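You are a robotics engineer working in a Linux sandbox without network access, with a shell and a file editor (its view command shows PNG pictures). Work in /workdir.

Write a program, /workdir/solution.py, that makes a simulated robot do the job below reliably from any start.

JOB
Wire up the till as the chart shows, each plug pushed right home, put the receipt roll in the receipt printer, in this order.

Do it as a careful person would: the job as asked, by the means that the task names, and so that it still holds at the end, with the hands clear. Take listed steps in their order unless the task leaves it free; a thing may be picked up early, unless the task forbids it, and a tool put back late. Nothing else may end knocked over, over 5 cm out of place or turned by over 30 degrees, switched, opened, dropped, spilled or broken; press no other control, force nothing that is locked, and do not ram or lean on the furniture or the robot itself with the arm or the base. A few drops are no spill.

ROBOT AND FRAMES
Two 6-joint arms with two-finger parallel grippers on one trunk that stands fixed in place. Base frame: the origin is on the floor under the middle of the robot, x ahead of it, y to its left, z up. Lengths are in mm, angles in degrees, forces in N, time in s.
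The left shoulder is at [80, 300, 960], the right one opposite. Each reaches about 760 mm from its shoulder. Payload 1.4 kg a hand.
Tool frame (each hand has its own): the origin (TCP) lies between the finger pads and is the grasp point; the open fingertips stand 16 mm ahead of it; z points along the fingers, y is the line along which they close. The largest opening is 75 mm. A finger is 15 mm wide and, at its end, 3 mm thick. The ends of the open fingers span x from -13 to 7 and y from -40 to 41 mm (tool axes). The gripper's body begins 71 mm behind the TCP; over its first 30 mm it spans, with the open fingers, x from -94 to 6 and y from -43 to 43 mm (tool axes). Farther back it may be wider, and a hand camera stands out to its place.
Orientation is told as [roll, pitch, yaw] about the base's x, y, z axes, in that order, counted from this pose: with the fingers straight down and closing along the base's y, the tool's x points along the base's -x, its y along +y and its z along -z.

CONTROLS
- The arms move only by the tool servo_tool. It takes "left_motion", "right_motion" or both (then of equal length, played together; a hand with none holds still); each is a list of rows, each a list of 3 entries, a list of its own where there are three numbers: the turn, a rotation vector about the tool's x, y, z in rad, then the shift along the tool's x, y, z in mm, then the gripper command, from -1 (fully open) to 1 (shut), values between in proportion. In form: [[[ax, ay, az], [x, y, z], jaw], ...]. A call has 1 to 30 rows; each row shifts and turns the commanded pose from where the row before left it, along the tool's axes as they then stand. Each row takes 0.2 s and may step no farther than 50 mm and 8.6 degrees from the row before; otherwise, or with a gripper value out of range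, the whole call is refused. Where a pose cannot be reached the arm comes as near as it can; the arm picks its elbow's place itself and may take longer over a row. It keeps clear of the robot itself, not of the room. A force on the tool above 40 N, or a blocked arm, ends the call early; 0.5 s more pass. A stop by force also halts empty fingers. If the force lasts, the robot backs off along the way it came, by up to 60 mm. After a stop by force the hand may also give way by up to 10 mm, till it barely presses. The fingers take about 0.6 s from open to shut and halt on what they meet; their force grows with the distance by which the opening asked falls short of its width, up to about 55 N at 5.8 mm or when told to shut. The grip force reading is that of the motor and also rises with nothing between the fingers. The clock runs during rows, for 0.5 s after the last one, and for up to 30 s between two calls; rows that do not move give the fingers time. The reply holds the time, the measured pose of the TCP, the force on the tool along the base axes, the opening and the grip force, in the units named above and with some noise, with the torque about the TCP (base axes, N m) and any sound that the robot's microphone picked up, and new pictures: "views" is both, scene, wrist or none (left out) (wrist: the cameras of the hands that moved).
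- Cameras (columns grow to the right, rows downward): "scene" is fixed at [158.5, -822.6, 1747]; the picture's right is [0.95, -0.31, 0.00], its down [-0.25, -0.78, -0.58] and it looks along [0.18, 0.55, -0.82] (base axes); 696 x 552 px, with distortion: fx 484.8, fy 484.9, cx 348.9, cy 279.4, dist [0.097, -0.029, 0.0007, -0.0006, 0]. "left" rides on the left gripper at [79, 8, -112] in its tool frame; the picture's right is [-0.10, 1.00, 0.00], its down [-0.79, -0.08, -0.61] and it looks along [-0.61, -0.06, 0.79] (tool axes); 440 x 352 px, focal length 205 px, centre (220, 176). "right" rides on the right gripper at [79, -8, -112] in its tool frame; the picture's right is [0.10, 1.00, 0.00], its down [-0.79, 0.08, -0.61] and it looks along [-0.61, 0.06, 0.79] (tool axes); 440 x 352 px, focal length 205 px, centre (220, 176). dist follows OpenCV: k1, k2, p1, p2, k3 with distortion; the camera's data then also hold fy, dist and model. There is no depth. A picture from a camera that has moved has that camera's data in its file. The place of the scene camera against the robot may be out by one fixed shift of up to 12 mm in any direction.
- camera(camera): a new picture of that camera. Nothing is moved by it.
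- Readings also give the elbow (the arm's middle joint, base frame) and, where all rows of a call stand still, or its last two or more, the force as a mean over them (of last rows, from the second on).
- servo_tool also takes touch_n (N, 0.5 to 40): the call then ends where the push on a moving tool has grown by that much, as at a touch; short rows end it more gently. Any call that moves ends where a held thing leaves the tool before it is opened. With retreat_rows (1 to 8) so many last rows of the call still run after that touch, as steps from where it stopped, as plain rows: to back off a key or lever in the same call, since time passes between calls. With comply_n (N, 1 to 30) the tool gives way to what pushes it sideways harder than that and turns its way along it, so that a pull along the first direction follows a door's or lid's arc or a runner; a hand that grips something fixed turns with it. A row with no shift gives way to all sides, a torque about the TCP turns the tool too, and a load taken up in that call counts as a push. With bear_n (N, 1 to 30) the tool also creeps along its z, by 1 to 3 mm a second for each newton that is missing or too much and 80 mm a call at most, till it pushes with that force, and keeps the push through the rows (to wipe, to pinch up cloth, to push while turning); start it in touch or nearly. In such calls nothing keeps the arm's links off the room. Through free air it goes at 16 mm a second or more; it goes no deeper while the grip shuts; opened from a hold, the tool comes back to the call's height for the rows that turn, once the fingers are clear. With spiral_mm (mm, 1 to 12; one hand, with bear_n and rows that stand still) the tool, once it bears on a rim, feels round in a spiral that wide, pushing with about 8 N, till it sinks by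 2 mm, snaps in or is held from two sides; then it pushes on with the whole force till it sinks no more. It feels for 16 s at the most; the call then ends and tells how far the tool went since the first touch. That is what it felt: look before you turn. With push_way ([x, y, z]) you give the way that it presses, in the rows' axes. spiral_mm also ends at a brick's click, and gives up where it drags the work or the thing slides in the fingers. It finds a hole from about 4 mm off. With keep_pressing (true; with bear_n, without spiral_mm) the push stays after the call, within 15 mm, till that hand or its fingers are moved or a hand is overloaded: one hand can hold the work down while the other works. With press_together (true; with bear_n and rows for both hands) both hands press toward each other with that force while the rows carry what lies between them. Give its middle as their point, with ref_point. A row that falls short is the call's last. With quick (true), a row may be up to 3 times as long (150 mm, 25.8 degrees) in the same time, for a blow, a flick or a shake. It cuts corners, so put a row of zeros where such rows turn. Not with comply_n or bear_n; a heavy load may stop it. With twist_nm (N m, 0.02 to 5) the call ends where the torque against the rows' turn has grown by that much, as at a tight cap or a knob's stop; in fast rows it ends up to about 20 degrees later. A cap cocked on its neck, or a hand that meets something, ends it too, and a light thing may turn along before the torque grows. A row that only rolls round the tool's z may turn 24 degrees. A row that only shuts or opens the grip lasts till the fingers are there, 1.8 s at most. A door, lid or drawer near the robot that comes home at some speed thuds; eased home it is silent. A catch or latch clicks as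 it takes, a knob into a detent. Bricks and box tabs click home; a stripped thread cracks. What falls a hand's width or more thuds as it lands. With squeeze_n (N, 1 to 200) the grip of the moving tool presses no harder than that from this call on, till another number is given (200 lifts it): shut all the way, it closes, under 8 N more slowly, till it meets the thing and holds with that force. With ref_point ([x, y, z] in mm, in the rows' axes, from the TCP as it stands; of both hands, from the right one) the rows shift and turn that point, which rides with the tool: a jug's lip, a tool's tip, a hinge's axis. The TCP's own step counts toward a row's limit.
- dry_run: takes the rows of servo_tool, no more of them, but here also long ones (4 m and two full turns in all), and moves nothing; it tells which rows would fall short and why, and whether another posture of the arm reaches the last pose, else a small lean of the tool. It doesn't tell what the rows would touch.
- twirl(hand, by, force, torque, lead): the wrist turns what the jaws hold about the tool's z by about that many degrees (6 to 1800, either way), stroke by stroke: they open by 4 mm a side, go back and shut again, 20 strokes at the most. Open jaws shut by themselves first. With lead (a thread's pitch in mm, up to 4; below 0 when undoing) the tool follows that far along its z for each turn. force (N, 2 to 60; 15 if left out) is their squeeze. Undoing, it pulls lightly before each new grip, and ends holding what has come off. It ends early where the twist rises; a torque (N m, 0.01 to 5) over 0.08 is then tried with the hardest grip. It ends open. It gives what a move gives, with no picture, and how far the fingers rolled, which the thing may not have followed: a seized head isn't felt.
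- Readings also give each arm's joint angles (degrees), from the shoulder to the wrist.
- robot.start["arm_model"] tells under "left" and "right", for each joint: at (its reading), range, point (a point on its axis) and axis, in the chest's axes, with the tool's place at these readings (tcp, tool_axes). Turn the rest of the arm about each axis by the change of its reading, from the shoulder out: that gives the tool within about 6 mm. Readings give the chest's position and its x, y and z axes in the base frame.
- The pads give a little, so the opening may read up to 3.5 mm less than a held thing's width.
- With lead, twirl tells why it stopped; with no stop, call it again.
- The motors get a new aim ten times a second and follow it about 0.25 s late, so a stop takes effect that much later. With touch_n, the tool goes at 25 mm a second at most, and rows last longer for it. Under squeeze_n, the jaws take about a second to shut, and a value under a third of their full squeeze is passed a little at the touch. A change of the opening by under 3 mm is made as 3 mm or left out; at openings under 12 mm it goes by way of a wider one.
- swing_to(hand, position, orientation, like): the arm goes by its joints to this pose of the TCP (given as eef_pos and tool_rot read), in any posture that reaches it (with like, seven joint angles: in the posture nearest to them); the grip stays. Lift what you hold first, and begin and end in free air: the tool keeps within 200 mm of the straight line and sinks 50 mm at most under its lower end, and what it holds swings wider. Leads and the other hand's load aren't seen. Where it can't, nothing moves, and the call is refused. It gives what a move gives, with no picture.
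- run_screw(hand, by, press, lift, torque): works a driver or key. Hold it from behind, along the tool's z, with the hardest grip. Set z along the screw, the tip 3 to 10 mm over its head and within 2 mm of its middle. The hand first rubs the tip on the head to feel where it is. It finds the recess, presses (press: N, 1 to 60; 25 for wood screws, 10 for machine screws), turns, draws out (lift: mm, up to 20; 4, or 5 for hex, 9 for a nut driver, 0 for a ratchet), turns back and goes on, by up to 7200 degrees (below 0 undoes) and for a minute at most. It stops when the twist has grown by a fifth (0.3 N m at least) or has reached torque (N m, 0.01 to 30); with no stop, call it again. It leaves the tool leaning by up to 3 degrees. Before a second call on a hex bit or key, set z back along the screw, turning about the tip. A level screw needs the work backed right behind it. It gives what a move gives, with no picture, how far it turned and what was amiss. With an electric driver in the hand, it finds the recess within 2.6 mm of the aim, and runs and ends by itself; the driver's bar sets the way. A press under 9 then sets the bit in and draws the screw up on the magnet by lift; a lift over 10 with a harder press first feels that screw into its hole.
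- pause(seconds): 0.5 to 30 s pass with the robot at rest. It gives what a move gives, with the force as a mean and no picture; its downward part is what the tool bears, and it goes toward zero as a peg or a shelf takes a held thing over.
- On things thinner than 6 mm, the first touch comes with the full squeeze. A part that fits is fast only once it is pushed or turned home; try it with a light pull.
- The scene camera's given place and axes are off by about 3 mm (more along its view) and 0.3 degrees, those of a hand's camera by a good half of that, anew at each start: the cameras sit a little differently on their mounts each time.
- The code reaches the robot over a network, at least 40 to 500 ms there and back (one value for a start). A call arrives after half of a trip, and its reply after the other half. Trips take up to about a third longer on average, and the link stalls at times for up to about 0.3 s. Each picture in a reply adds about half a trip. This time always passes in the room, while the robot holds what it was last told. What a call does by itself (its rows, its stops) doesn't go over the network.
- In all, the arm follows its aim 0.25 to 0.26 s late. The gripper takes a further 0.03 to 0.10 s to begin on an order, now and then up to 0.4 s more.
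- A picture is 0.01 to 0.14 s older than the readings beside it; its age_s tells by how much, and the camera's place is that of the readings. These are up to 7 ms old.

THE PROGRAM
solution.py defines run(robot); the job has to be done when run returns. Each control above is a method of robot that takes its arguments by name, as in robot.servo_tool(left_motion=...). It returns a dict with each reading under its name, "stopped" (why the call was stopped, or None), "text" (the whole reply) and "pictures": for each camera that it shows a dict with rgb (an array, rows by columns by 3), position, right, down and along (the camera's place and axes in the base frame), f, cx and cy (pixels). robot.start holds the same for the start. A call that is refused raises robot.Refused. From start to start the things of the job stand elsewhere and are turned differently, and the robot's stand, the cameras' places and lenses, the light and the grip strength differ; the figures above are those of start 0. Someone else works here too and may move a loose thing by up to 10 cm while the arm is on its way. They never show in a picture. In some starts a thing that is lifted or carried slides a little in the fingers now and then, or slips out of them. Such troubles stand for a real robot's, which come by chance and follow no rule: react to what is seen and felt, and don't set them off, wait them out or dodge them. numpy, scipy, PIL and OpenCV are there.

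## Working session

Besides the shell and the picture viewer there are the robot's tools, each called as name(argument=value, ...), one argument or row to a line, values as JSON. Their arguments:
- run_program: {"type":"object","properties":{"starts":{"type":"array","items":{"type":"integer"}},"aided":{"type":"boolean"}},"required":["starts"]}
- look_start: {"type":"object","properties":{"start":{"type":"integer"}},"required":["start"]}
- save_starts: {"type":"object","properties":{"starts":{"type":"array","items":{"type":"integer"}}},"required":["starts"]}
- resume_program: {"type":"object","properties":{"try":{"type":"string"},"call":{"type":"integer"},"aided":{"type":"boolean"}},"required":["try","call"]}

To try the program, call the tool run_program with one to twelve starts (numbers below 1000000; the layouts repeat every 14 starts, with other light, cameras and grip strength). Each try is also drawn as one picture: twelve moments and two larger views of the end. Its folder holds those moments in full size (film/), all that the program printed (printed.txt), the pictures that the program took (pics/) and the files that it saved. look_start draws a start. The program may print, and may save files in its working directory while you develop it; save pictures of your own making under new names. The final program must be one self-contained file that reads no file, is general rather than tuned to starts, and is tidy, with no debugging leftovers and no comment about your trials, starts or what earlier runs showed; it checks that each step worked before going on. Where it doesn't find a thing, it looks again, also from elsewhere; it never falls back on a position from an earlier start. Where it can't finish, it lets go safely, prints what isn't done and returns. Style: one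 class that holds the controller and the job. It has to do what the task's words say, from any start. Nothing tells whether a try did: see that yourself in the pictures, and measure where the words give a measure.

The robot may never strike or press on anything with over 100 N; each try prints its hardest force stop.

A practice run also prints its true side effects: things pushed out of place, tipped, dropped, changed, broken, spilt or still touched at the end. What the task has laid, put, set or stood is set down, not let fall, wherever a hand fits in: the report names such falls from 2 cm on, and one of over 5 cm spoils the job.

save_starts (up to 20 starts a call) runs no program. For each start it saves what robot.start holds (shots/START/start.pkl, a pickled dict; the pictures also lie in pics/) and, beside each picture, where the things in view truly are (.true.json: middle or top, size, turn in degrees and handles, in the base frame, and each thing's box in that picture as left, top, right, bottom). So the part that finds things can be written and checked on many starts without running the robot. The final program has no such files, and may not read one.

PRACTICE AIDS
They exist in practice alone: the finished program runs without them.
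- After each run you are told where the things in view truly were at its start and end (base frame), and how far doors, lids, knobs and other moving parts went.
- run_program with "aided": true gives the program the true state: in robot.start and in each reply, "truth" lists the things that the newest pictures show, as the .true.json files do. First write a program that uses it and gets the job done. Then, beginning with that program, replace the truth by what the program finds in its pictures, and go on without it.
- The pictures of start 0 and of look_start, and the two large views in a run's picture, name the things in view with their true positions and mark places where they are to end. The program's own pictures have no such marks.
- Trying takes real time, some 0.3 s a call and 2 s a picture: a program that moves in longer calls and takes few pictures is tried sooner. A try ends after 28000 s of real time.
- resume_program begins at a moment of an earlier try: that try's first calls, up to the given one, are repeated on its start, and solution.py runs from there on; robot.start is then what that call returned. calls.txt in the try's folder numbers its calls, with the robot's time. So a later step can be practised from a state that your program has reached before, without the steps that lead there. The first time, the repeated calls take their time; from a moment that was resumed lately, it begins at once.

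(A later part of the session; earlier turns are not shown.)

```bash
cd /workdir && cat src/e_core.py
```

```text
# ---------------------------------------------------------------- the robot and its job

JOINTS = [0, 1, 3, 4, 5, 6]  # the readings that belong to real joints
SLACK = np.array([0.3, 1.05, 0.9, 0.85, 0.7, 0.68])  # degrees a joint trails its aim, through friction
STIFFNESS = np.array([80.0, 80.0, 80.0, 10.0, 10.0, 10.0])  # N m per rad
SPARE = np.array([[6, 6, 22, 6, 6, 6], [6, 6, 10, 6, 6, 6]])  # degrees that a planned posture keeps from the joints' limits
SIDE_PLAY = 1.5  # mm by which the hand swings on unread when an arm that reaches sideways pushes ahead
NOSE = np.array([-15.0, 0.0, 29.0])  # about where a held plug's nose is in the tool frame
STILL = 4  # rows that let an arm come to rest
AHEAD, DOWN = np.array([1.0, 0, 0]), np.array([0, 0, -1.0])

# The order keeps each low socket free of hanging leads until it has its plug.
ORDER = ["receipt printer", "till PRINTER", "power supply", "till POWER", "cash drawer",
         "till DRAWER", "card reader", "till CARDS", "scanner", "till SCANNER"]
# The pushes that drive a plug home, in N: ever harder, and to one side or another to free it where it binds.
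PUSHES = np.array([(8, 0, 0), (15, 0, 0), (21, 0, 0), (25, 0, -2), (28, 0, -4), (29, 0, 3), (30, 3, -1), (31, -3, -1)], float)
PUSHING_ELBOW, PICKING_ELBOW = 45, 38  # degrees that the elbow has to stay bent for a push, and for a grip
HANGING = 340.0  # the height of the top of a lead whose other end just clears the table
HOME_WITHIN = 1.7  # mm that a plug may seem to stand out when it is right home
PATIENCE = 15  # setbacks at one step before it is given up

# How the hand is turned against a thing, how much wider the fingers stand than it, and where on it they land.
Grip = namedtuple("Grip", "tilt lean skew room slide lift")

# Ways to hold a plug for a socket, as (tilt, lean, slide). A later group serves where the arm can use none before it:
# steep ones for a socket close to the trunk, leaning ones for a socket far to the side.
HOLDS = [list(product((43, 48.5, 35), [0], (-3, -7, -10, 1))),
         list(product((27, 20, 14), [0], (-7, -10, -13))),
         list(product((48.5, 55), (30, -30), (-3, -7)))]


class Setback(Exception):
    """A step did not work."""


def is_plain(grip):
    return abs(grip.lean) < 5


def fellow(socket):
    """The socket at the other end of this one's lead."""
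    return next(name for name in SOCKETS if name != socket and SOCKETS[name][0] == SOCKETS[socket][0])


def tool_reading(reply, name):
    return frame(reply[name + "_eef_pos"], euler(*reply[name + "_tool_rot"]) @ FINGERS_DOWN)


class TillJob:
    def __init__(self, robot):
        self.robot, self.reply, self.in_doubt = robot, robot.start, False
        self.arms = [self.make_arm(name, first) for name, first in (("left", 6), ("right", 21))]
        self.take(robot.start)
        for arm in self.arms:
            arm.aim = arm.rest = arm.joints
        self.rough = self.till = np.eye(4)  # the till in the base frame: first guess and best estimate
        self.errors, self.fixes, self.fit = np.zeros(len(ERROR_SPREAD)), [], None
        self.plugs, self.roll, self.roll_loaded = [], None, False
        self.setbacks, self.boldness, self.dice = Counter(), 0, np.random.default_rng(0)
        self.litter = {colour: np.zeros(TABLE_GRID.shape[:2], np.float32) for colour in PAINT}
        self.litter["edge"] = (TABLE_GRID[..., 0] < TABLE_FRONT + 2).astype(np.float32)  # a finger would catch on it

    def make_arm(self, name, first):
        start = self.robot.start
        model, chest = start["arm_model"][name], np.array(start["chest position"])
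        axes, limits = np.array(model["axis"])[JOINTS], np.array(model["range"])[JOINTS].T
        limits[0, 2] = max(limits[0, 2], 10)  # the elbow is never quite stretched
        arm = SimpleNamespace(
            name=name, side=1 if name == "left" else -1, axes=axes / np.linalg.norm(axes, axis=1)[:, None],
            points=np.array(model["point"])[JOINTS] + chest, zero=np.array(model["at"])[JOINTS],
            limits=limits, tool=frame(model["tcp"] + chest, Rotation.from_matrix(np.transpose(model["tool_axes"])).as_matrix()),
            joints=np.array(start[name + "_joint angles"])[JOINTS],
            errors=slice(first, first + 15), travel=0.0, opening=FULL_OPENING, width=FULL_OPENING, held=None,
            table=np.array([-0.2, 0.15]), ready=False, parked=False)
        arm.mount = inverse(tool_reading(start, name)) @ make_view(start["pictures"][name]).pose
        return arm

    def other(self, arm):
        return self.arms[arm is self.arms[0]]

    # ------------------------------------------------------------ where the hands truly are

    def model(self, arm, joints, drift=0):
        """The hand's and its camera's pose, and how the camera's changes with the errors and the joints."""
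        offsets, stand, mount = np.split(self.errors[arm.errors], [6, 9])
        tool, jacobian = forward(arm, joints + offsets + drift)
        hand = inverse(self.till) @ shifted(tool, stand)
        camera = hand @ nudged(arm.mount, mount)

        def at_camera(axes, pivot):
            change = np.kron(np.eye(2), axes)
            change[:3, 3:] = np.radians(np.cross(axes.T, camera[:3, 3] - pivot)).T
            return change

        by_joints = at_camera(self.till[:3, :3].T, hand[:3, 3]) @ jacobian
        by_errors = np.zeros((6, len(self.errors)))
        by_errors[:, :6] = -at_camera(self.till[:3, :3].T, 0)
        by_errors[:, arm.errors] = np.hstack([by_joints, -by_errors[:, :3], np.kron(np.eye(2), hand[:3, :3])])
        return hand, camera, by_errors, by_joints

    def likeness(self, arm, joints, travel):
        """Covariance of the joints' leftover error in this posture with that at each fix."""
        apart = np.linalg.norm([fix.joints - joints for fix in self.fixes], axis=1)
        since = np.abs([fix.travel - travel for fix in self.fixes])
        return ([fix.arm is arm for fix in self.fixes]
                * (DRIFT ** 2 * np.exp(-(apart / 50) ** 2 / 2) + PLAY ** 2 * np.exp(-since / 15)))

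    def calibrate(self):
        """Fit the till's place and the arms' errors to all camera poses measured so far."""
        self.fixes = self.fixes[-120:]
        likeness = np.kron([self.likeness(fix.arm, fix.joints, fix.travel) for fix in self.fixes], np.ones((6, 6)))
        for _ in range(3 if len(self.fixes) < 12 else 1):
            _, cameras, by_errors, by_joints = zip(*(self.model(fix.arm, fix.joints) for fix in self.fixes))
            misses = np.concatenate([difference(fix.pose, camera) for fix, camera in zip(self.fixes, cameras)])
            by_errors, by_joints = np.vstack(by_errors), np.vstack(by_joints)
            trust = np.linalg.inv((by_errors * ERROR_SPREAD ** 2) @ by_errors.T + likeness * (by_joints @ by_joints.T)
                                  + block_diag(*(fix.noise for fix in self.fixes)))
            weights = trust @ (misses + by_errors @ self.errors)
            self.errors = ERROR_SPREAD ** 2 * (weights @ by_errors)
            self.till = nudged(self.rough, self.errors[:6])
        self.fit = SimpleNamespace(by_errors=by_errors, by_joints=by_joints, trust=trust, weights=weights)

    def drift(self, arm, joints):
        if not self.fixes:
            return np.zeros(6)
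        travel = arm.travel + np.linalg.norm(joints - arm.joints)
        return np.repeat(self.likeness(arm, joints, travel), 6) * self.fit.weights @ self.fit.by_joints

    def hand(self, arm, joints=None):
        joints = arm.joints if joints is None else joints
        return self.model(arm, joints, self.drift(arm, joints))[0]

    def joints_for(self, arm, pose, near=None, spare=SPARE):
        """The joint readings at which the hand is truly at this pose, or None if it is out of reach."""
        offsets, stand, _ = np.split(self.errors[arm.errors], [6, 9])
        goal, (low, high) = shifted(self.till @ pose, -stand), arm.limits + np.multiply([[1], [-1]], spare)
        if near is None:
            wrist = carry(goal, [-43, 0, -240]) - arm.points[0]
            near = np.clip([-arm.side * np.degrees(np.arctan2(wrist[1], wrist[0])), 25, 90, 30, 90, 0] - offsets, low, high)
        joints, miss = solve_joints(arm, goal, near + offsets, offsets + [np.minimum(low, near - 1), np.maximum(high, near + 1)])
        return None if miss > 0.5 else joints - offsets - self.drift(arm, joints - offsets)

    def look(self, arm):
        """Take a picture with a hand's camera; the sockets in it improve the calibration."""
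        self.drive(arm, [], still=1, views="wrist")
        view = make_view(self.reply["pictures"][arm.name])
        view.hand, view.pose, by_errors, by_joints = self.model(arm, arm.joints, self.drift(arm, arm.joints))
        view.table = arm.table
        if arm.held and not arm.held.known:
            self.sight_held(view, arm.held)
        self.mask_gripper(view, arm)
        unmarked = view.free.copy()
        for thing in filter(None, self.plugs + [self.roll]):
            pose = view.pose @ thing.in_camera if thing is arm.held else thing.pose
            if carry(inverse(view.pose), pose[:3, 3])[2] > 60:
                for part in parts_of(thing.kind):
                    cover(view.free, project(view, carry(pose, part)), 1 if thing is arm.held else 2)
        covariance = ((by_errors * ERROR_SPREAD ** 2) @ by_errors.T + (DRIFT ** 2 + PLAY ** 2) * by_joints @ by_joints.T
                      + spread(0.3, 0.3, 0.3, 0.1, 0.1, 0.1))
        if self.fixes:
            shared = ((by_errors * ERROR_SPREAD ** 2) @ self.fit.by_errors.T
                      + by_joints @ self.fit.by_joints.T * np.repeat(self.likeness(arm, arm.joints, arm.travel), 6))
            covariance -= shared @ self.fit.trust @ shared.T
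        view.marks, pose, noise = track(view, covariance)
        if view.marks:
            self.fixes.append(SimpleNamespace(arm=arm, joints=arm.joints, travel=arm.travel, pose=pose, noise=noise))
            self.calibrate()
            view.hand, view.pose, _, _ = self.model(arm, arm.joints, self.drift(arm, arm.joints))
        view.free, view.mount = unmarked, inverse(view.hand) @ view.pose
        hue = table_hue(view)
        view.table = arm.table = arm.table if hue is None else hue
        return view

    @staticmethod
    def sight_held(view, thing):
        """Measure how a thing sits in the fingers, as the median of its last three sightings."""
        view.free[GRIPPER_ROW:] = 0
        loose = spread(4, 2, 4, 0.5, 0.5, 0.5) if thing.kind == "roll" else spread(1, 3, 3, 0.5, 5, 0.5)
        gripped = view.pose @ thing.gripped
        fit = best_fit(fit_outline(view, gripped @ frame(shift), thing.kind, loose, (6, 3, 2, 1.5), TINT_AT_SOCKETS)
                       for shift in ((0, 0, 0), (0, -3, 0), (0, 3, 0), (0, 0, -4), (0, 0, 4)))
        if fit.share > 0.4:
            thing.sightings.append(difference(inverse(gripped) @ fit.pose, np.eye(4)))
        if thing.sightings:
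            thing.in_camera = thing.gripped @ nudged(np.eye(4), np.median(thing.sightings[-3:], 0))

    @staticmethod
    def mask_gripper(view, arm):
        """Mask the fingers; a thing between them tells more closely where they are."""
        view.free[GRIPPER_ROW:] = 0
        middle, margin = ((arm.mount @ arm.held.in_camera)[1, 3], 2) if arm.held else (0, 5)
        for finger in finger_corners(arm.width):
            cover(view.free, project(view, finger + [0, middle, 0], arm.mount), margin)

    def in_hand(self, arm):
        """The pose of the held thing in the tool frame."""
        return nudged(arm.mount, self.errors[arm.errors][9:]) @ arm.held.in_camera

    # ------------------------------------------------------------ moving

    def take(self, reply):
        """Note the readings of a reply."""
        self.reply = reply
        self.in_doubt |= "heard: pop" in reply["text"]
        for arm in self.arms:
            rounded = np.array(reply[arm.name + "_joint angles"])[JOINTS]
            joints = solve_joints(arm, tool_reading(reply, arm.name), rounded)[0]
            arm.travel += max(0.0, np.linalg.norm(joints - arm.joints) - 0.15)
            arm.joints, arm.width = joints, reply[arm.name + "_width"]

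    def drive(self, arm, aims, still=STILL, **options):
        """Lead the joints' aims through these values; False if the robot stopped on the way."""
        jaw, rows, aims = 1 - 2 * arm.opening / FULL_OPENING, [], list(aims) or [arm.aim]
        pose = forward(arm, arm.aim)[0]
        for aim in aims + aims[-1:] * (still - 1):
            for step in between(pose, forward(arm, aim)[0], 45, 8):
                move, pose = inverse(pose) @ step, step
                rows.append([turn_vector(move[:3, :3]).tolist(), move[:3, 3].tolist(), jaw])
        arm.aim = aims[-1]
        for first in range(0, len(rows), 30):
            try:
                self.take(self.robot.servo_tool(**{arm.name + "_motion": rows[first:first + 30]}, **options))
            except self.robot.Refused as refusal:
                arm.aim = arm.joints
                raise Setback(f"a move was refused ({refusal})") from refusal
            if self.reply["stopped"] or "commanded pose" in self.reply["text"] or "out of reach" in self.reply["text"]:
                self.restart_aim(arm)
                break
        if arm.held and arm.width < arm.held.width - 4:
            raise Setback(f"the {arm.held.kind} slipped out of the fingers")
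        return arm.aim is aims[-1]

    def restart_aim(self, arm):
        """After a call that ended early, make the arm's aim the pose where it stands."""
        ending = self.reply
        if "commanded pose" not in ending["text"]:
            with suppress(self.robot.Refused):
                self.take(self.robot.swing_to(hand=arm.name, position=ending[arm.name + "_eef_pos"],
                                              orientation=ending[arm.name + "_tool_rot"], like=ending[arm.name + "_joint angles"]))
        arm.aim, self.reply = arm.joints, ending

    def follow(self, arm, poses, pace=30.0):
        """Move the hand through these poses at pace mm a row, leading each joint by its slack.

        Where a joint lands short, its aim is taken to lie a little short too."""
        pose, joints, lead, aims = self.hand(arm), arm.joints, np.clip(arm.aim - arm.joints, -SLACK, SLACK), []
        for goal in poses:
            for pose in between(pose, goal, pace, pace / 5):
                following = self.joints_for(arm, pose, joints, 1)
                if following is None or np.abs(following - joints).max() > 30:
                    raise Setback("a pose is out of reach")
                change, joints = following - joints, following
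                lead = np.where(abs(change) > 0.03, np.sign(change) * SLACK, lead)
                aims.append(joints + lead)
        if not self.drive(arm, aims):
            raise Setback(f"the arm was stopped ({self.reply['stopped'] or 'out of reach'})")
        arm.aim = arm.aim - 0.3 * np.clip(joints - arm.joints, -2, 2) * (abs(change) > 0.2)

    def joint_step(self, arm, joints, step):
        """The change of the joints that nudges the hand by a small step."""
        jacobian = forward(arm, joints)[1]
        step = np.kron(np.eye(2), self.till[:3, :3]) @ step
        return np.linalg.solve(jacobian.T @ jacobian + 1e-3 * np.eye(6), jacobian.T @ step)

    def give(self, arm, joints, force):
        """How far each joint's aim has to lead for a force on a plug's nose in the fingers."""
        tool, jacobian = forward(arm, joints)
        force = self.till[:3, :3] @ force
        load = np.r_[np.degrees(force), np.cross(tool[:3, :3] @ NOSE, force)]
        return np.degrees(load @ jacobian / 1000 / STIFFNESS)

    def stance(self, arm, goal, way):
        """The joints at a goal, and their change for each mm along way."""
        joints = self.joints_for(arm, goal, arm.joints, 1)
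        if joints is None:
            raise Setback("a pose is out of reach")
        return joints, self.joint_step(arm, joints, np.r_[way, 0, 0, 0])

    def settle(self, arm, goal, way, within, tries, beyond=0.0, force=0.0):
        """Run up to a pose along way, again and again, until the hand lands within so many mm of it.

        Every joint arrives from the same side each time. With beyond, the run is aimed so much farther,
        to end in touch, and then leans on with the force; only the miss across the way counts."""
        for _ in range(tries):
            joints, advance = self.stance(arm, shifted(goal, way * beyond), way)
            lead, back = np.copysign(SLACK, advance), np.copysign(np.maximum(abs(advance) * (7 + 1.5 * beyond), 0.2), advance)
            aims = [joints - back - 1.3 * lead] * 2 + [joints - back + 0.3 * lead]
            aims += [joints + lead - back * share for share in (0.75, 0.5, 0.25, 0, 0)]
            aims += [aims[-1] + self.give(arm, joints, share * force * way) for share in (0.5, 1) if force]
            if not self.drive(arm, aims):
                raise Setback(f"the arm was stopped ({self.reply['stopped'] or 'out of reach'})")
            miss = difference(goal, self.hand(arm))
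            if beyond:
                miss = np.r_[miss[:3] - way * (miss[:3] @ way), 0, 0, 0]
            arm.aim = arm.aim - 0.5 * np.clip(self.joint_step(arm, joints, miss), -2, 2)
            if np.linalg.norm(miss) < within:
                return

    def press(self, arm, goal, force):
        """Push toward a pose with a pulse of this force, keeping the soft wrist straight."""
        size = np.linalg.norm(force)
        joints, advance = self.stance(arm, goal, force / size)
        ramp = np.r_[min(2.5, size / 4):size:4.5] / size
        shares = np.r_[ramp, 1, 1, 1, ramp[::-1]]
        self.drive(arm, joints + np.copysign(SLACK, advance) + np.outer(shares, self.give(arm, joints, force)))

    def set_jaws(self, arm, opening, **options):
        """Open or shut the fingers; a stop by force halts them, and then they are told again."""
        arm.opening = opening
        for _ in range(3):
            if self.drive(arm, [], still=6, **options):
                return

    # ------------------------------------------------------------ finding a way

    def obstacles(self, arm):
        """Boxes round what this arm's hand has to keep clear of."""
        boxes = [box[:2] for box in DEVICES.values()] + BACKGROUND
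        boxes += [SOCKETS[plug.socket][1] + np.array([(-42, -9, -7), (0, 9, 7)]) for plug in self.plugs if plug.socket]
        other = self.other(arm)
        bodies = [(carry(self.hand(other, other.rest), hand_balls(20)[:, :3]), 40)]
        if self.roll and self.roll is not arm.held:
            bodies.append((carry(self.roll.pose, parts_of("roll")[0]), 1))
        return np.array(boxes + [(points.min(0) - margin, points.max(0) + margin) for points, margin in bodies])

    def clearances(self, arm, poses, opening, load=np.zeros((0, 3)), boxes=None):
        """The distance of the hand and its load from the obstacles, at each of these poses."""
        balls = np.vstack([hand_balls(opening), np.c_[load, np.zeros(len(load))]])
        boxes = self.obstacles(arm) if boxes is None else boxes
        return np.array([(box_distance(carry(pose, balls[:, :3])[:, None], boxes[:, 0], boxes[:, 1]) - balls[:, 3:]).min()
                         for pose in poses])

    def reaches(self, arm, poses, joints=None, margin=25.0):
        """Whether the arm can pass through these poses, without a jump of its joints and with its links clear."""
        lows, highs = np.transpose([box[:2] for box in DEVICES.values()], (1, 0, 2))
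        other = self.other(arm)
        resting = skeleton(other, other.rest)[1].reshape(-1, 1, 1, 3)
        for pose in poses:
            before, joints = joints, self.joints_for(arm, pose, joints)
            if joints is None or (before is not None and np.abs(joints - before).max() > 30):
                return False
            tool, links = skeleton(arm, joints)
            if (box_distance(carry(pose @ inverse(tool), links[2])[:, None], lows, highs).min() < WRIST_RADIUS
                    or box_distance(carry(tool, CAMERA), TRUNK[:, 0], TRUNK[:, 1]).min() < 35 + margin / 2.5
                    or np.linalg.norm(links - resting, axis=-1).min() < ARMS_APART + margin):
                return False
        return True

    def crossings(self, arm, start, goal):
        """Ways from one pose to another: straight, by way of an easy posture, and as the joints would go."""
        middle = (start[:3, 3] + goal[:3, 3]) / 2
        ways = [[start, goal], [start, frame(middle, hand_axes(self.bearing(arm, middle), 25)), goal]]
        ends = [self.joints_for(arm, start, arm.joints), self.joints_for(arm, goal)]
        if ends[0] is not None and ends[1] is not None:
            ways.append([start, *(self.hand(arm, joints) for joints in np.linspace(*ends, 7)[1:-1]), goal])
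        return ways

    def travel(self, arm, goal, height=150.0, pull=(0, 0, 0)):
        """Take the hand to a pose by a short free way that crosses at about this height or more.

        pull shifts the top of the first rise, so that a lead in the hand stays slack."""
        start, opening = self.hand(arm), max(arm.width, arm.opening)
        load = carry(self.in_hand(arm), np.vstack(parts_of(arm.held.kind))) if arm.held else np.zeros((0, 3))
        ends = self.clearances(arm, [start, goal], opening, load)
        ways = []
        for rise, back, share in product((0, 45, 90, -25), (1000, -70, -130), (1, 0)[:1 + np.any(pull)]):
            up, over = (shifted(pose, [min(0, back - pose[0, 3]), 0, max(0, height + rise - pose[2, 3])])
                        for pose in (shifted(start, np.multiply(pull, share)), goal))
            for crossing in self.crossings(arm, up, over):
                stops = [start, *crossing, goal]
                way = [pose for a, b in zip(stops, stops[1:]) for pose in between(a, b, 30, 6)]
                ways.append((len(way) + 10 * (1 - share) + 25 * (rise < 0) + 8 * (len(crossing) > 3), way))
        boxes, rated = self.obstacles(arm), []
        for length, way in sorted(ways, key=lambda item: item[0]):
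            if rated and length > min(rated)[0]:
                break
            apart = np.linalg.norm([[pose[:3, 3] - end[:3, 3] for end in (start, goal)] for pose in way], axis=2)
            wanted = np.minimum((ends - 2 + 0.1 * apart).min(1), 18)
            lack = (wanted - self.clearances(arm, way, opening, load, boxes)).max()
            if lack < 10 and self.reaches(arm, way, arm.joints, 0):
                rated.append((length + 4 * max(lack, 0), len(rated), way))
        if not rated:
            if start[2, 3] < 230 and not arm.held:
                self.follow(arm, [shifted(start, [-15, 0, 40])], 12)
            raise Setback("there is no free way")
        arm.parked = False
        self.follow(arm, min(rated)[2])

    def bearing(self, arm, point):
        """The direction of a point from the arm's shoulder."""
        way = point - carry(inverse(self.till), arm.points[0])
        return np.degrees(np.arctan2(way[1], way[0]))

    def park(self, arm):
        """Draw an arm back to its own side."""
        for out in (580, 460, 380, 320, 260):
            pose = inverse(self.till) @ frame((280, arm.side * out, TABLE_HEIGHT + 200), FINGERS_DOWN)
            joints = self.joints_for(arm, pose)
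            if not arm.parked and joints is not None and self.clearances(arm, [pose], 20)[0] > 20:
                self.travel(arm, pose, 170)
                arm.parked, arm.rest = True, joints

    def turn_to(self, arm):
        """Make room for this arm to work; if the other cannot go back, keep clear of it where it is."""
        other = self.other(arm)
        try:
            self.park(other)
        except Setback:
            other.rest = other.joints
```

```bash
cd /workdir && cat src/a_model.py
```

```text
"""Wire up the till as its chart shows, then put the receipt roll in the printer.

Lengths are in mm. Poses are 4 x 4 matrices, given in the till's frame unless named otherwise:
its origin is on the table under the till's POWER socket, x points into the devices, y to the
left and z up. A plug's own x points along its nose, from the middle of its body.
"""
from collections import Counter, namedtuple
from contextlib import suppress
from itertools import islice, product
from types import SimpleNamespace

import cv2
import numpy as np
from scipy.linalg import block_diag
from scipy.spatial.transform import Rotation
from scipy.special import ndtr

# ---------------------------------------------------------------- what the things are like

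TABLE_HEIGHT, TABLE_FRONT = 740.0, -240.0
LIGHT, DARK = (170, 175, 175), (42, 43, 47)
PAINT = {"white": (225, 225, 220), "yellow": (225, 185, 25), "red": (185, 40, 40),
         "green": (35, 130, 60), "blue": (38, 88, 195)}
HOLE = {"white": (5.5, 5.5), "yellow": (12.8, 8.8), "red": (12.8, 8.8), "green": (13, 5.4), "blue": (13, 5.4)}

# The chart joins the two sockets of each colour. Name: colour, place, shade of the face.
SOCKETS = {
    "till POWER": ("white", np.array([0, -0.4, 103]), LIGHT),
    "till PRINTER": ("yellow", np.array([0, -50.2, 103]), LIGHT),
    "till DRAWER": ("red", np.array([0, -100, 103]), LIGHT),
    "till CARDS": ("green", np.array([0, -149.8, 103]), LIGHT),
    "till SCANNER": ("blue", np.array([0, -199.6, 103]), LIGHT),
    "power supply": ("white", np.array([0, 235, 30]), DARK),
    "receipt printer": ("yellow", np.array([0, 130, 40]), DARK),
    "cash drawer": ("red", np.array([0, -160, 40]), DARK),
    "card reader": ("green", np.array([0, -305, 40]), LIGHT),
    "scanner": ("blue", np.array([0, -415, 40]), DARK),
}

# Outer boxes of the bolted-down devices: low corner, high corner, shade.
DEVICES = {
    "power supply": ((0, 200, 0), (110, 270, 58), DARK),
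    "receipt printer": ((0, 72, 0), (160, 188, 74), DARK),
    "cash drawer": ((0, -240, 0), (330, 40, 80), DARK),
    "till": ((0, -235, 80), (135, 35, 146), LIGHT),
    "card reader": ((0, -342, 0), (125, -266, 68), LIGHT),
    "scanner": ((0, -458, 0), (90, -372, 80), DARK),
    "scanner's head": ((15, -458, 80), (90, -372, 150), DARK),
}
# The screen and the chart, the power supply's switch, the wall, and the table less a skin that fingertips may touch.
BACKGROUND = [((200, -240, 0), (500, 500, 450)), ((5, 270, 15), (40, 303, 45)),
              ((-300, 490, -740), (500, 900, 900)), ((TABLE_FRONT, -900, -99), (500, 490, -5))]

# A plug's body: length, width, height and edge radius; then the length of its nose.
PLUG = {"white": (32, 13, 13, 2.0, 9), "yellow": (32, 16, 14, 2.0, 12), "red": (32, 16, 14, 2.0, 12),
        "green": (31, 17, 11, 1.5, 8.5), "blue": (31, 17, 11, 1.5, 8.5)}
SLEEVE, LEAD_LENGTH = 11.0, 300.0
ROLL_RADIUS, ROLL_WIDTH = 23.5, 57.0
BAY = np.array([54.0, 130.3, 63.5])  # the middle of a roll that lies in the printer

# ---------------------------------------------------------------- what the hand is like

# Corners of a finger in the tool frame, with y counted outward from its inner face.
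FINGER = np.array([(7.5, 0, 14.5), (0, 0, 16.3), (-17, 0, 1), (-45, 0, -40), (-58, 0, -70), (14, 0, -70),
                   (7.5, 3, 14.5), (0, 3, 16.3), (14, 22, -70), (14, 22, -55), (-58, 22, -70)], float)
PAD = np.array([2.0, 0.0, 8.0])  # the middle of the patch with which the fingertips hold a plug
GRIPPER_ROW = 236  # a hand camera's picture shows only the gripper from this row on
FULL_OPENING, WRIST_RADIUS = 75.0, 68.0
CAMERA = (82, 0, -116)  # the middle of the camera's housing
ARMS_APART = 140.0  # the least distance between the middle lines of the two arms
TRUNK = np.array([((-80, -435, 770), (160, 435, 845)), ((-80, -350, 0), (105, 350, 1000))])  # boxes in the base frame

# How far off these may be: the till's first guessed pose; then, for each arm, its joints' zeros,
# its stand and its camera's mount. What is left of a joint's error drifts with posture, or is play.
ERROR_SPREAD = np.array([25, 25, 1.5, 0.1, 0.1, 5] + 2 * ([3] * 6 + [1.5] * 3 + [1.5] * 3 + [0.25] * 3))
DRIFT, PLAY = 0.25, 0.12

# ---------------------------------------------------------------- geometry

FINGERS_DOWN = np.diag([-1.0, 1.0, -1.0])


def frame(position=(0, 0, 0), axes=np.eye(3)):
    pose = np.eye(4)
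    pose[:3, :3], pose[:3, 3] = axes, position
    return pose


def inverse(pose):
    return frame(-pose[:3, 3] @ pose[:3, :3], pose[:3, :3].T)


def carry(pose, points):
    return np.asarray(points) @ pose[:3, :3].T + pose[:3, 3]


def shifted(pose, shift):
    return frame(pose[:3, 3] + shift, pose[:3, :3])


def turn(vector):
    """The rotation matrix of a rotation vector in radians."""
    return cv2.Rodrigues(np.array(vector, float))[0]


def turn_vector(axes):
    return Rotation.from_matrix(axes).as_rotvec()


def euler(roll=0.0, pitch=0.0, yaw=0.0):
    return Rotation.from_euler("xyz", [roll, pitch, yaw], degrees=True).as_matrix()


def heading(pose):
    return np.degrees(np.arctan2(pose[1, 0], pose[0, 0]))


def distance(pose, other):
    return np.linalg.norm(pose[:3, 3] - other[:3, 3])


def nudged(pose, step):
    """The pose shifted by step[:3] and turned about its origin by step[3:] degrees."""
    return frame(pose[:3, 3] + step[:3], turn(np.radians(step[3:])) @ pose[:3, :3])


def difference(goal, pose):
    """The step that nudges pose onto goal."""
    return np.r_[goal[:3, 3] - pose[:3, 3], np.degrees(turn_vector(goal[:3, :3] @ pose[:3, :3].T))]


def between(start, goal, shift, angle):
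    """Evenly spaced poses after start up to goal, at most shift mm and angle degrees apart."""
    step = difference(goal, start)
    count = max(1, int(np.ceil(max(np.linalg.norm(step[:3]) / shift, np.linalg.norm(step[3:]) / angle))))
    return [nudged(start, step * (i + 1) / count) for i in range(count)]


def spread(*deviations):
    """The covariance of independent errors."""
    return np.diag(np.square(deviations, dtype=float))


def lattice(*axes):
    return np.stack(np.meshgrid(*axes, indexing="ij"), -1).astype(float)


def box_distance(points, low, high):
    """Signed distance of the points from a box."""
    outside = np.maximum(np.subtract(low, points), np.subtract(points, high))
    return np.linalg.norm(np.maximum(outside, 0), axis=-1) + np.minimum(outside.max(-1), 0)


def linkage(arm, joints):
    """The tool's pose in the base frame at these joint angles, with each joint's axis and a point on it."""
    axes, shift, hinges, points = np.eye(3), np.zeros(3), [], []
    for axis, point, angle in zip(arm.axes, arm.points, np.radians(joints - arm.zero)):
        hinges.append(axes @ axis)
        points.append(axes @ point + shift)
        step = turn(axis * angle)
        shift, axes = shift + axes @ (point - step @ point), axes @ step
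    return frame(shift, axes) @ arm.tool, np.array(hinges), np.array(points)


def skeleton(arm, joints):
    """The tool's pose, and points along the upper arm, the forearm, the wrist and the hand, in the base frame."""
    tool, _, points = linkage(arm, joints)
    corners = np.vstack([points[1:5], carry(tool, (-43, 0, -100))])
    return tool, np.linspace(corners[:-1], corners[1:], 8, axis=1)


def forward(arm, joints):
    """The tool's pose at these joint angles, and its change with each angle (per degree)."""
    pose, hinges, points = linkage(arm, joints)
    return pose, np.vstack([np.radians(np.cross(hinges, pose[:3, 3] - points)).T, hinges.T])


def solve_joints(arm, goal, joints, limits=(-360, 360)):
    """Joint angles near the given ones for a tool pose in the base frame, and the miss that remains."""
    scale = np.array([1, 1, 1, 3, 3, 3.0])
    for _ in range(25):
        pose, jacobian = forward(arm, joints)
        miss, jacobian = difference(goal, pose) * scale, jacobian * scale[:, None]
        if np.abs(miss).max() < 0.003:
            break
        step = np.linalg.solve(jacobian.T @ jacobian + 0.01 * np.eye(6), jacobian.T @ miss)
        joints = np.clip(joints + step * min(1, 25 / np.abs(step).max()), *limits)
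    return joints, np.linalg.norm(miss)


def hand_axes(yaw=0.0, tilt=0.0, lean=0.0):
    """The hand's axes with its fingers tilted forward, then leant to the left, then turned."""
    return euler(lean, 0, yaw) @ euler(pitch=-tilt) @ FINGERS_DOWN


def finger_corners(opening):
    """The corners of the two fingers in the tool frame."""
    return np.array([(FINGER + [0, opening / 2, 0]) * [1, side, 1] for side in (1, -1)])


def hand_balls(opening):
    """Centres and radii of balls that outline the hand, with its wrist and its camera, in the tool frame."""
    corners = finger_corners(opening)
    edges = [np.linspace(corners[:, a], corners[:, b], 6)
             for a, b in ((2, 3), (3, 4), (0, 5), (6, 9), (7, 10), (1, 2), (8, 10))]
    body = lattice(np.linspace(-94, 10, 9), np.linspace(-46, 46, 3), [-71, -101])
    rack = lattice(np.linspace(-94, -76, 5), [-30, 0, 30], [-51])
    points = np.vstack([np.reshape(part, (-1, 3)) for part in (edges, body, rack)])
    round_parts = [(-43, 0, -130, 36), (-43, 0, -170, 45), (-43, 0, -235, 48),
                   (*CAMERA, 24), (55, 0, -114, 10), (30, 0, -114, 10)]
    return np.vstack([np.c_[points, np.zeros(len(points))], round_parts])


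def roll_of(pose):
    """How far a plug is tipped about its length, from -90 to 90 degrees."""
    return (np.degrees(np.arctan2(pose[2, 1], pose[2, 2])) + 90) % 180 - 90


def on_side(pose):
    return abs(roll_of(pose)) > 55


def girth(kind, pose):
    """How wide and how high a plug or the roll is as it lies at this pose."""
    if kind == "roll":
        return ROLL_WIDTH, 2 * ROLL_RADIUS
    return PLUG[kind][2:0:-1] if on_side(pose) else PLUG[kind][1:3]


def lying(kind, x, y, yaw, roll=0.0):
    """The pose of a plug on the table."""
    axes, (_, width, height, radius, _) = euler(roll, 0, yaw), PLUG[kind]
    return frame((x, y, abs(axes[2, 1:]) @ [width / 2 - radius, height / 2 - radius] + radius), axes)


def is_loose(pose):
    """Whether a plug lies on the table, rather than sits in a socket."""
    return pose[2, 3] < 25


def grip_pose(kind, pose, grip):
    """The hand's pose for a grip on a plug or the roll at this pose; on the table, the fingertips go right down."""
    axes = euler(yaw=heading(pose)) @ hand_axes(grip.skew, grip.tilt, grip.lean)
    hand = frame(carry(pose, (grip.slide, 0, 0)) - axes @ PAD, axes)
    if kind == "roll" or not is_loose(pose):
        return shifted(hand, [0, 0, grip.lift])
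    lowest = carry(hand, finger_corners(girth(kind, pose)[0] + grip.room))[..., 2].min()
    table = max(-0.5, pose[2, 3] - lying(kind, 0, 0, 0, roll_of(pose))[2, 3])
    return shifted(hand, [0, 0, table + grip.lift - lowest])


def clamped(hand, pose):
    """How a thing at this pose sits in the tool frame once the fingers have shut on it; a loose plug lines up."""
    held = inverse(hand) @ pose
    across = held[:3, 1 + abs(held[1, 1:3]).argmax()]
    swing = np.cross(across * np.sign(across[1]), [0, 1, 0]) * is_loose(pose)
    return frame(held[:3, 3] * [1, 0, 1], turn(swing / np.sinc(np.arcsin(np.linalg.norm(swing)) / np.pi)) @ held[:3, :3])


def breadth(kind, held):
    """How far apart the fingers stand on a plug that sits like this in the tool frame."""
    _, width, height, radius, _ = PLUG[kind]
    return abs(held[1, 1:3]) @ [width - 2 * radius, height - 2 * radius] + 2 * radius


def seated(socket, depth=None, offset=(0, 0), pitch=0.0):
    """The pose of a plug that is home in a socket, or has its nose so deep in it and that far off it in y and z."""
    colour, place, _ = SOCKETS[socket]
    length, _, _, _, nose = PLUG[colour]
    return frame(place + [nose if depth is None else depth, *offset], euler(pitch=pitch)) @ frame((-length / 2 - nose, 0, 0))


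def loop_of(colour):
    """The box round a lead that hangs between its two sockets."""
    low, high = sorted(place[1] for paint, place, _ in SOCKETS.values() if paint == colour)
    return np.array([(-45 - 0.45 * np.sqrt(LEAD_LENGTH ** 2 - (high - low) ** 2), low - 35, -20), (0, high + 35, 105)])
```

```bash
cd /workdir && cat src/d_plugs.py; cat src/b_scene.py | head -60
```

```text
# ---------------------------------------------------------------- plugs and the roll in pictures

# How each paint differs from the table in log(red / green) and log(blue / green).
HUE = {"white": (0.145, -0.16), "yellow": (0.43, -2.0), "red": (1.7, -0.22),
       "green": (-0.95, -0.95), "blue": (-0.55, 0.55)}
# Weights of red, green and blue that make a plug stand out from the table, the fingers and the devices.
TINT = {"yellow": (0.3, 0.7, -1), "red": (1, -0.9, -0.1), "green": (-0.6, 1, -0.5), "blue": (-1, -0.6, 1)}
TINT_AT_SOCKETS = {**TINT, "blue": (-1, 0, 1)}  # blind to the edges between light and dark devices
TABLE_GRID = lattice(np.r_[-270:70:1.5], np.r_[-700:500:1.5], [7])[:, :, 0]

# A thing's pose, the share of its outline that the picture bears out, and the pose's covariance.
Fit = namedtuple("Fit", "pose share covariance")


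def parts_of(kind):
    """The corners of a thing's body and, for a plug, those of its nose."""
    if kind == "roll":
        return [shape_of(kind)[0]]
    length, width, height, _, nose = PLUG[kind]
    corners = lattice(*[[-0.5, 0.5]] * 3).reshape(-1, 3)
    return [corners * [length, width, height], corners * [nose, *HOLE[kind]] + [(length + nose) / 2, 0, 0]]


def grid_cells(points):
    """The points as pixels of a map over TABLE_GRID."""
    return (points[..., 1::-1] - TABLE_GRID[0, 0, 1::-1]) / 1.5


def in_sight(view, points):
    shown = (sample(view.free, project(view, points)) > 0.99) & (carry(inverse(view.pose), points)[..., 2] > 60)
    boxes = [(np.subtract(low, 3), np.add(high, 3)) for low, high, _ in DEVICES.values()]
    shown[shown] = ~hidden(points[shown], view.pose[:3, 3], boxes)
    return shown


def hues(view):
    log = np.log(blurred(view.image, 0.7) + 4)
    return log[..., ::2] - log[..., 1:2]


def table_hue(view):
    """The table's hue in this view, or None if it shows too little of it from above."""
    points = TABLE_GRID[40:160:5, 70:-40:5]
    way = view.pose[:3, 3] - points
    seen = sample(hues(view), project(view, points))[in_sight(view, points) & (way[..., 2] > np.hypot(*way.T[:2]).T)]
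    return np.median(seen, 0) if len(seen) > 500 else None


def paint_in(view, colour):
    """How much each pixel looks like this paint, from 0 to 1."""
    hue, way = hues(view) - view.table, np.array(HUE[colour])
    if colour == "white":
        level = cv2.medianBlur(view.image[..., 0].astype(np.uint8), 101) + 4.0
        paint = (np.clip(2.2 - 12 * np.linalg.norm(hue - way, axis=2), 0, 1)
                 * np.clip(3 * blurred(view.image[..., 0], 0.7) / level - 2.6, 0, 1))
    else:
        along, across = hue @ way / (way @ way), hue @ [way[1], -way[0]] / (way @ way)
        paint = np.clip(4 * along - 1, 0, 1) * np.clip(4 - 7 * abs(across) / np.maximum(along, 0.1), 0, 1)
    return (paint * view.free).astype(np.float32)


def plug_blobs(paint, colour):
    """Rough poses of the plugs in a map of one paint over TABLE_GRID."""
    _, width, height, _, _ = PLUG[colour]
    thick = blurred(paint, 2.7)
    peaks = (thick == cv2.dilate(thick, np.ones((15, 15)))) & (thick > 0.55)
    parts = [(lattice(np.r_[-12:13:4], [-4, 0, 4], [0]), 1.0), (lattice([-19, -22, -25], [0], [0]), 0.4),
             (lattice(np.r_[-24:25:8], [-width / 2 - 7, width / 2 + 7], [0]), -1.0),
             (lattice([-23, 23], [-6, 6], [0]), -0.4), (lattice([23, 29, 33], [0], [0]), -0.3)]
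    points = np.vstack([part.reshape(-1, 3) for part, _ in parts])
    weights = np.concatenate([np.full(part[..., 0].size, weight / part[..., 0].size) for part, weight in parts])
    yaws = np.r_[0:360:10]
    turned = np.array([points @ euler(yaw=yaw).T for yaw in yaws])
    found = []
    for peak in TABLE_GRID[peaks][np.argsort(-thick[peaks])[:10]]:
        centres = (peak + lattice(np.r_[-8:9:2], np.r_[-8:9:2], [0])).reshape(-1, 3)
        cells = grid_cells(centres[:, None, None] + turned).reshape(-1, len(points), 2)
        scores = (sample(paint, cells) @ weights).reshape(len(centres), -1)
        i, j = np.unravel_index(scores.argmax(), scores.shape)
        if scores[i, j] > 0.6 and all(np.linalg.norm(centres[i] - pose[:3, 3]) > 12 for pose in found):
            found.append(frame((*centres[i, :2], height / 2), euler(yaw=yaws[j])))
    return found


def shape_of(thing):
    """The corners of a plug's or the roll's core, the radius that rounds them, and the balls of a plug's sleeve."""
    if thing == "roll":
        rim = np.array([euler(pitch=angle)[0] * (ROLL_RADIUS - 0.5) for angle in range(0, 360, 15)])
        return np.vstack([rim + [0, side * (ROLL_WIDTH / 2 - 0.5), 0] for side in (1, -1)]), 0.5, np.zeros((0, 4))
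    length, width, height, radius, _ = PLUG[thing]
    corners = lattice(*[[-1, 1]] * 3).reshape(-1, 3) * (np.array([length, width, height]) / 2 - radius)
    return corners, radius, np.linspace((-length / 2, 0, 0, 4), (-length / 2 - SLEEVE, 0, 0, 3), 9)


def outline_of(view, pose, thing):
    """Points of a thing's core, the picture's directions from them to its outline, and how far out that lies."""
    corners, radius, sleeve = shape_of(thing)
    pixels = project(view, carry(pose, corners)).astype(np.float32)
    hull = cv2.convexHull(pixels, returnPoints=False).ravel()
    scale = view.focal[0] / max(carry(inverse(view.pose), pose[:3, 3])[2], 30)
    balls, outline = project(view, carry(pose, sleeve[:, :3])), []

    def square_to(way):
        return np.array([way[1], -way[0]]) / max(np.linalg.norm(way), 1e-6)

    for a, b in zip(hull, np.roll(hull, -1)):
        out = square_to(pixels[b] - pixels[a])
        out *= np.sign(out @ (pixels[a] - pixels.mean(0)))
        count = int(np.linalg.norm(pixels[b] - pixels[a]) / 1.5)
        for share in (np.arange(count) + 0.5) / max(count, 1):
            edge = pixels[a] + share * (pixels[b] - pixels[a]) + out * radius * scale
            if (np.linalg.norm(edge - balls, axis=1) > sleeve[:, 3] * scale + 1.5).all():
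                outline.append([*(corners[a] + share * (corners[b] - corners[a])), *out, radius])
    for (*point, girth), pixel in zip(sleeve[1:-1], balls[1:-1]):
        for out in np.outer((1, -1), square_to(balls[-1] - balls[0])):
            if cv2.pointPolygonTest(pixels[hull], tuple(pixel + out * girth * scale), True) < -2 - radius * scale:
                outline.append([*point, *out, girth])
    points, outs, radii = np.split(np.reshape(outline, (-1, 6)), [3, 5], axis=1)
    return points, outs, radii[:, 0]


def signal_of(view, thing, tints):
    """A grey picture in which this thing is bright, and what lies around it is near or under zero."""
    if thing == "roll":
        palest = view.image.min(2)
        return blurred(palest - 0.7 * np.median(palest[:GRIPPER_ROW]), 0.8)
    red, blue = np.exp(view.table)
    return blurred(view.image @ tints.get(thing, (0.3, 0.7, -(0.3 * red + 0.7) / blue)), 0.6)


def fit_outline(view, guess, thing, covariance, reaches, tints=TINT):
    """Lay a thing's outline on the picture, from a guess with this covariance in the thing's own axes."""
    signal = signal_of(view, thing, tints)
    step, trust = np.zeros(6), np.linalg.inv(covariance)

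    def posed(change):
        return guess @ nudged(np.eye(4), change)

    def outline(change):
        placed = carry(posed(change), points)
        depth = np.maximum(carry(inverse(view.pose), placed)[:, 2], 30)
        return project(view, placed) + outs * (radii * view.focal[0] / depth)[:, None]

    for reach in reaches:
        points, outs, radii = outline_of(view, posed(step), thing)
        if len(points) < 12:
            return Fit(guess, 0.0, covariance)
        lines = outline(step)[:, None] + np.arange(-reach - 2.5, reach + 2.51, 0.5)[:, None] * outs[:, None]
        profile, each = sample(signal, lines), np.arange(len(points))
        fall = profile[:, 2:-6] - profile[:, 6:-2]
        edginess = fall * np.clip(1 - np.maximum(profile[:, 8:], 0) / np.maximum(profile[:, :-8], 1), 0, 1)
        at = edginess[:, 1:-1].argmax(1) + 1
        for _ in range(2):
            at = np.clip(at + np.argmax([fall[each, at + k] for k in (-1, 0, 1)], 0) - 1, 1, fall.shape[1] - 2)
        a, b, c = (fall[each, at + k] for k in (-1, 0, 1))
        exact = np.clip(0.5 * (a - c) / np.minimum(a - 2 * b + c, -1e-6), -1, 1)
        edges = lines[each, at + 4] + outs * 0.5 * exact[:, None]
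        found = ((sample(view.free, lines).min(1) > 0.5)
                 & (edginess[each, at] > max(3, 0.25 * np.percentile(edginess.max(1), 70))))
        for _ in range(4):
            miss = ((edges - outline(step)) * outs).sum(1)
            slope = np.transpose([((edges - outline(step + e / 100)) * outs).sum(1) - miss for e in np.eye(6)]) * 100
            weighted = slope.T * found / (1 + (miss / (0.3 * reach)) ** 2) / 0.8 ** 2
            covariance = np.linalg.inv(weighted @ slope + trust)
            step = step - covariance @ (weighted @ miss + trust @ step)
    return Fit(posed(step), np.mean(found & (abs(miss) < 0.67 * reaches[-1])), covariance)


def best_fit(fits):
    return max(fits, key=lambda fit: fit.share)


def fit_lying(view, guess, colour, turns, shifts=((0, 0),), flat_within=22):
    """Fit a plug that lies on the table near a guess, starting from these further rolls and these shifts of it.

    Its lead may hold it tipped or with its tail up; if it is nearly level, it is taken to lie flat."""
    fits = []
    for turning, shift in product(turns, shifts):
        start = lying(colour, *guess[:2, 3] + euler(yaw=heading(guess))[:2, :2] @ shift, heading(guess), roll_of(guess) + turning)
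        if not is_loose(guess):
            start[2, 3] = guess[2, 3]
        level = np.kron(np.eye(2), euler(roll_of(guess) + turning))
        fit = fit_outline(view, start, colour, level.T @ spread(5, 5, 2.5, 12, 6, 8) @ level, (7, 4, 2.5, 1.5))
        fits.append((fit.share - 0.13 * bool(turning), fit))
    pose, share, covariance = max(fits, key=lambda item: item[0])[1]
    roll, pitch, yaw = Rotation.from_matrix(pose[:3, :3]).as_euler("xyz", degrees=True)
    symmetry = 90 if PLUG[colour][1] == PLUG[colour][2] else 180
    roll = (roll + symmetry / 2) % symmetry - symmetry / 2
    return Fit(frame(pose[:3, 3], euler(roll * (abs(roll) > flat_within), pitch * (abs(pitch) > 5), yaw)), share, covariance)


def spot_roll(view):
    """The fit of the roll on the table or on its cradle, or None."""
    points = TABLE_GRID[::2, ::2] + [0, 0, 20]
    paint = blurred(sample(paint_in(view, "white"), project(view, points)) * in_sight(view, points), 4)
    if paint.max() < 0.6:
        return None
    place = points.reshape(-1, 3)[paint.argmax()]
    fit = best_fit(fit_outline(view, frame(place, euler(yaw=yaw)), "roll", spread(12, 12, 2.5, 0.5, 0.5, 15), (12, 7, 4, 2.5))
                   for yaw in range(-90, 90, 30))
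    return fit if fit.share > 0.45 else None


def read_table(view, covered):
    """What a view shows of the table, leaving out the bodies whose corners are given.

    Gives where it is in sight, the map of each paint, and the plugs as (colour, fit)."""
    mask = np.ones_like(view.free)
    for corners in covered:
        if carry(inverse(view.pose), corners)[:, 2].min() > 30:
            cover(mask, project(view, corners), 4)
    pixels = project(view, TABLE_GRID)
    shown = in_sight(view, TABLE_GRID) & (sample(mask, pixels) > 0.99)
    on_table = shown & (TABLE_GRID[..., 0] > TABLE_FRONT + 6)
    paints = {colour: sample(paint_in(view, colour), pixels) * on_table for colour in PAINT}
    coloured = np.max([paints[colour] for colour in TINT], 0)
    paints["white"] *= cv2.dilate(coloured, np.ones((3, 3))) < 0.3  # the blurred rim of a colour can look white
    plugs = [(colour, fit_lying(view, guess, colour, (0, 90))) for colour in PAINT for guess in plug_blobs(paints[colour], colour)]
    return shown, paints, [(colour, fit) for colour, fit in plugs if fit.share > 0.5]

# ---------------------------------------------------------------- pictures
# A view is a picture with its camera's pose and a mask of the pixels that are free of the robot.


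def make_view(picture):
    axes = np.column_stack([picture["right"], picture["down"], picture["along"]])
    return SimpleNamespace(
        image=picture["rgb"].astype(np.float32), free=np.ones(picture["rgb"].shape[:2], np.float32),
        pose=frame(picture["position"], Rotation.from_matrix(axes).as_matrix()),
        focal=np.array([picture["f"], picture.get("fy", picture["f"])], float),
        centre=np.array([picture["cx"], picture["cy"]]) - 0.5, distortion=picture.get("dist", (0, 0))[:2])


def project(view, points, camera=None):
    """The pixels at which points appear, for the view's own camera pose unless another is given."""
    local = carry(inverse(view.pose if camera is None else camera), points)
    plane = local[..., :2] / np.maximum(local[..., 2:], 1)
    square = np.minimum((plane ** 2).sum(-1, keepdims=True), 2)
    return plane * (1 + view.distortion[0] * square + view.distortion[1] * square ** 2) * view.focal + view.centre


def sample(image, pixels):
    pixels = np.clip(pixels, -9, 9999).astype(np.float32)
    return cv2.remap(image, pixels[..., 0], pixels[..., 1], cv2.INTER_LINEAR)


def blurred(image, sigma):
    return cv2.GaussianBlur(image.astype(np.float32), (0, 0), sigma)


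def cover(mask, pixels, margin):
    """Clear the mask over the convex hull of these pixels."""
    hull = cv2.convexHull(np.clip(pixels, -3000, 3000).round().astype(np.int32))
    cv2.fillConvexPoly(mask, hull, 0)
    cv2.polylines(mask, [hull], True, 0, 2 * margin + 1)


def hidden(points, eye, boxes):
    """Which points have one of the boxes between them and the eye."""
    way = eye - points
    way = np.where(np.abs(way) < 1e-6, 1e-6, way)
    result = np.zeros(points.shape[:-1], bool)
    for low, high, *_ in boxes:
        a, b = (low - points) / way, (high - points) / way
        enter, leave = np.minimum(a, b).max(-1), np.maximum(a, b).min(-1)
        result |= (enter < leave) & (leave > 1e-3) & (enter < 1)
    return result


def rough_places(views):
    """Likely poses of the till in the base frame, best first, from the pattern of dark, light and table."""
    table = lattice([-150, -90, -45, -14, 20, 60, 110], np.r_[-560:440:30], [0]).reshape(-1, 3)
    points = [table[np.min([box_distance(table, *box[:2]) for box in DEVICES.values()], 0) > 8]]
    looks = [(0.2, 1.0)] * len(points[0])
    for low, high, shade in DEVICES.values():
        for axis, place in ((2, high[2] + 1), (0, low[0] - 1), (1, low[1] - 1), (1, high[1] + 1)):
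            spans = [np.linspace(a + 12, b - 12, max(2, int((b - a) / 32))) for a, b in zip(low, high)]
            spans[0] = spans[0][spans[0] < 170]
            spans[axis] = [place]
            points.append(lattice(*spans).reshape(-1, 3))
```

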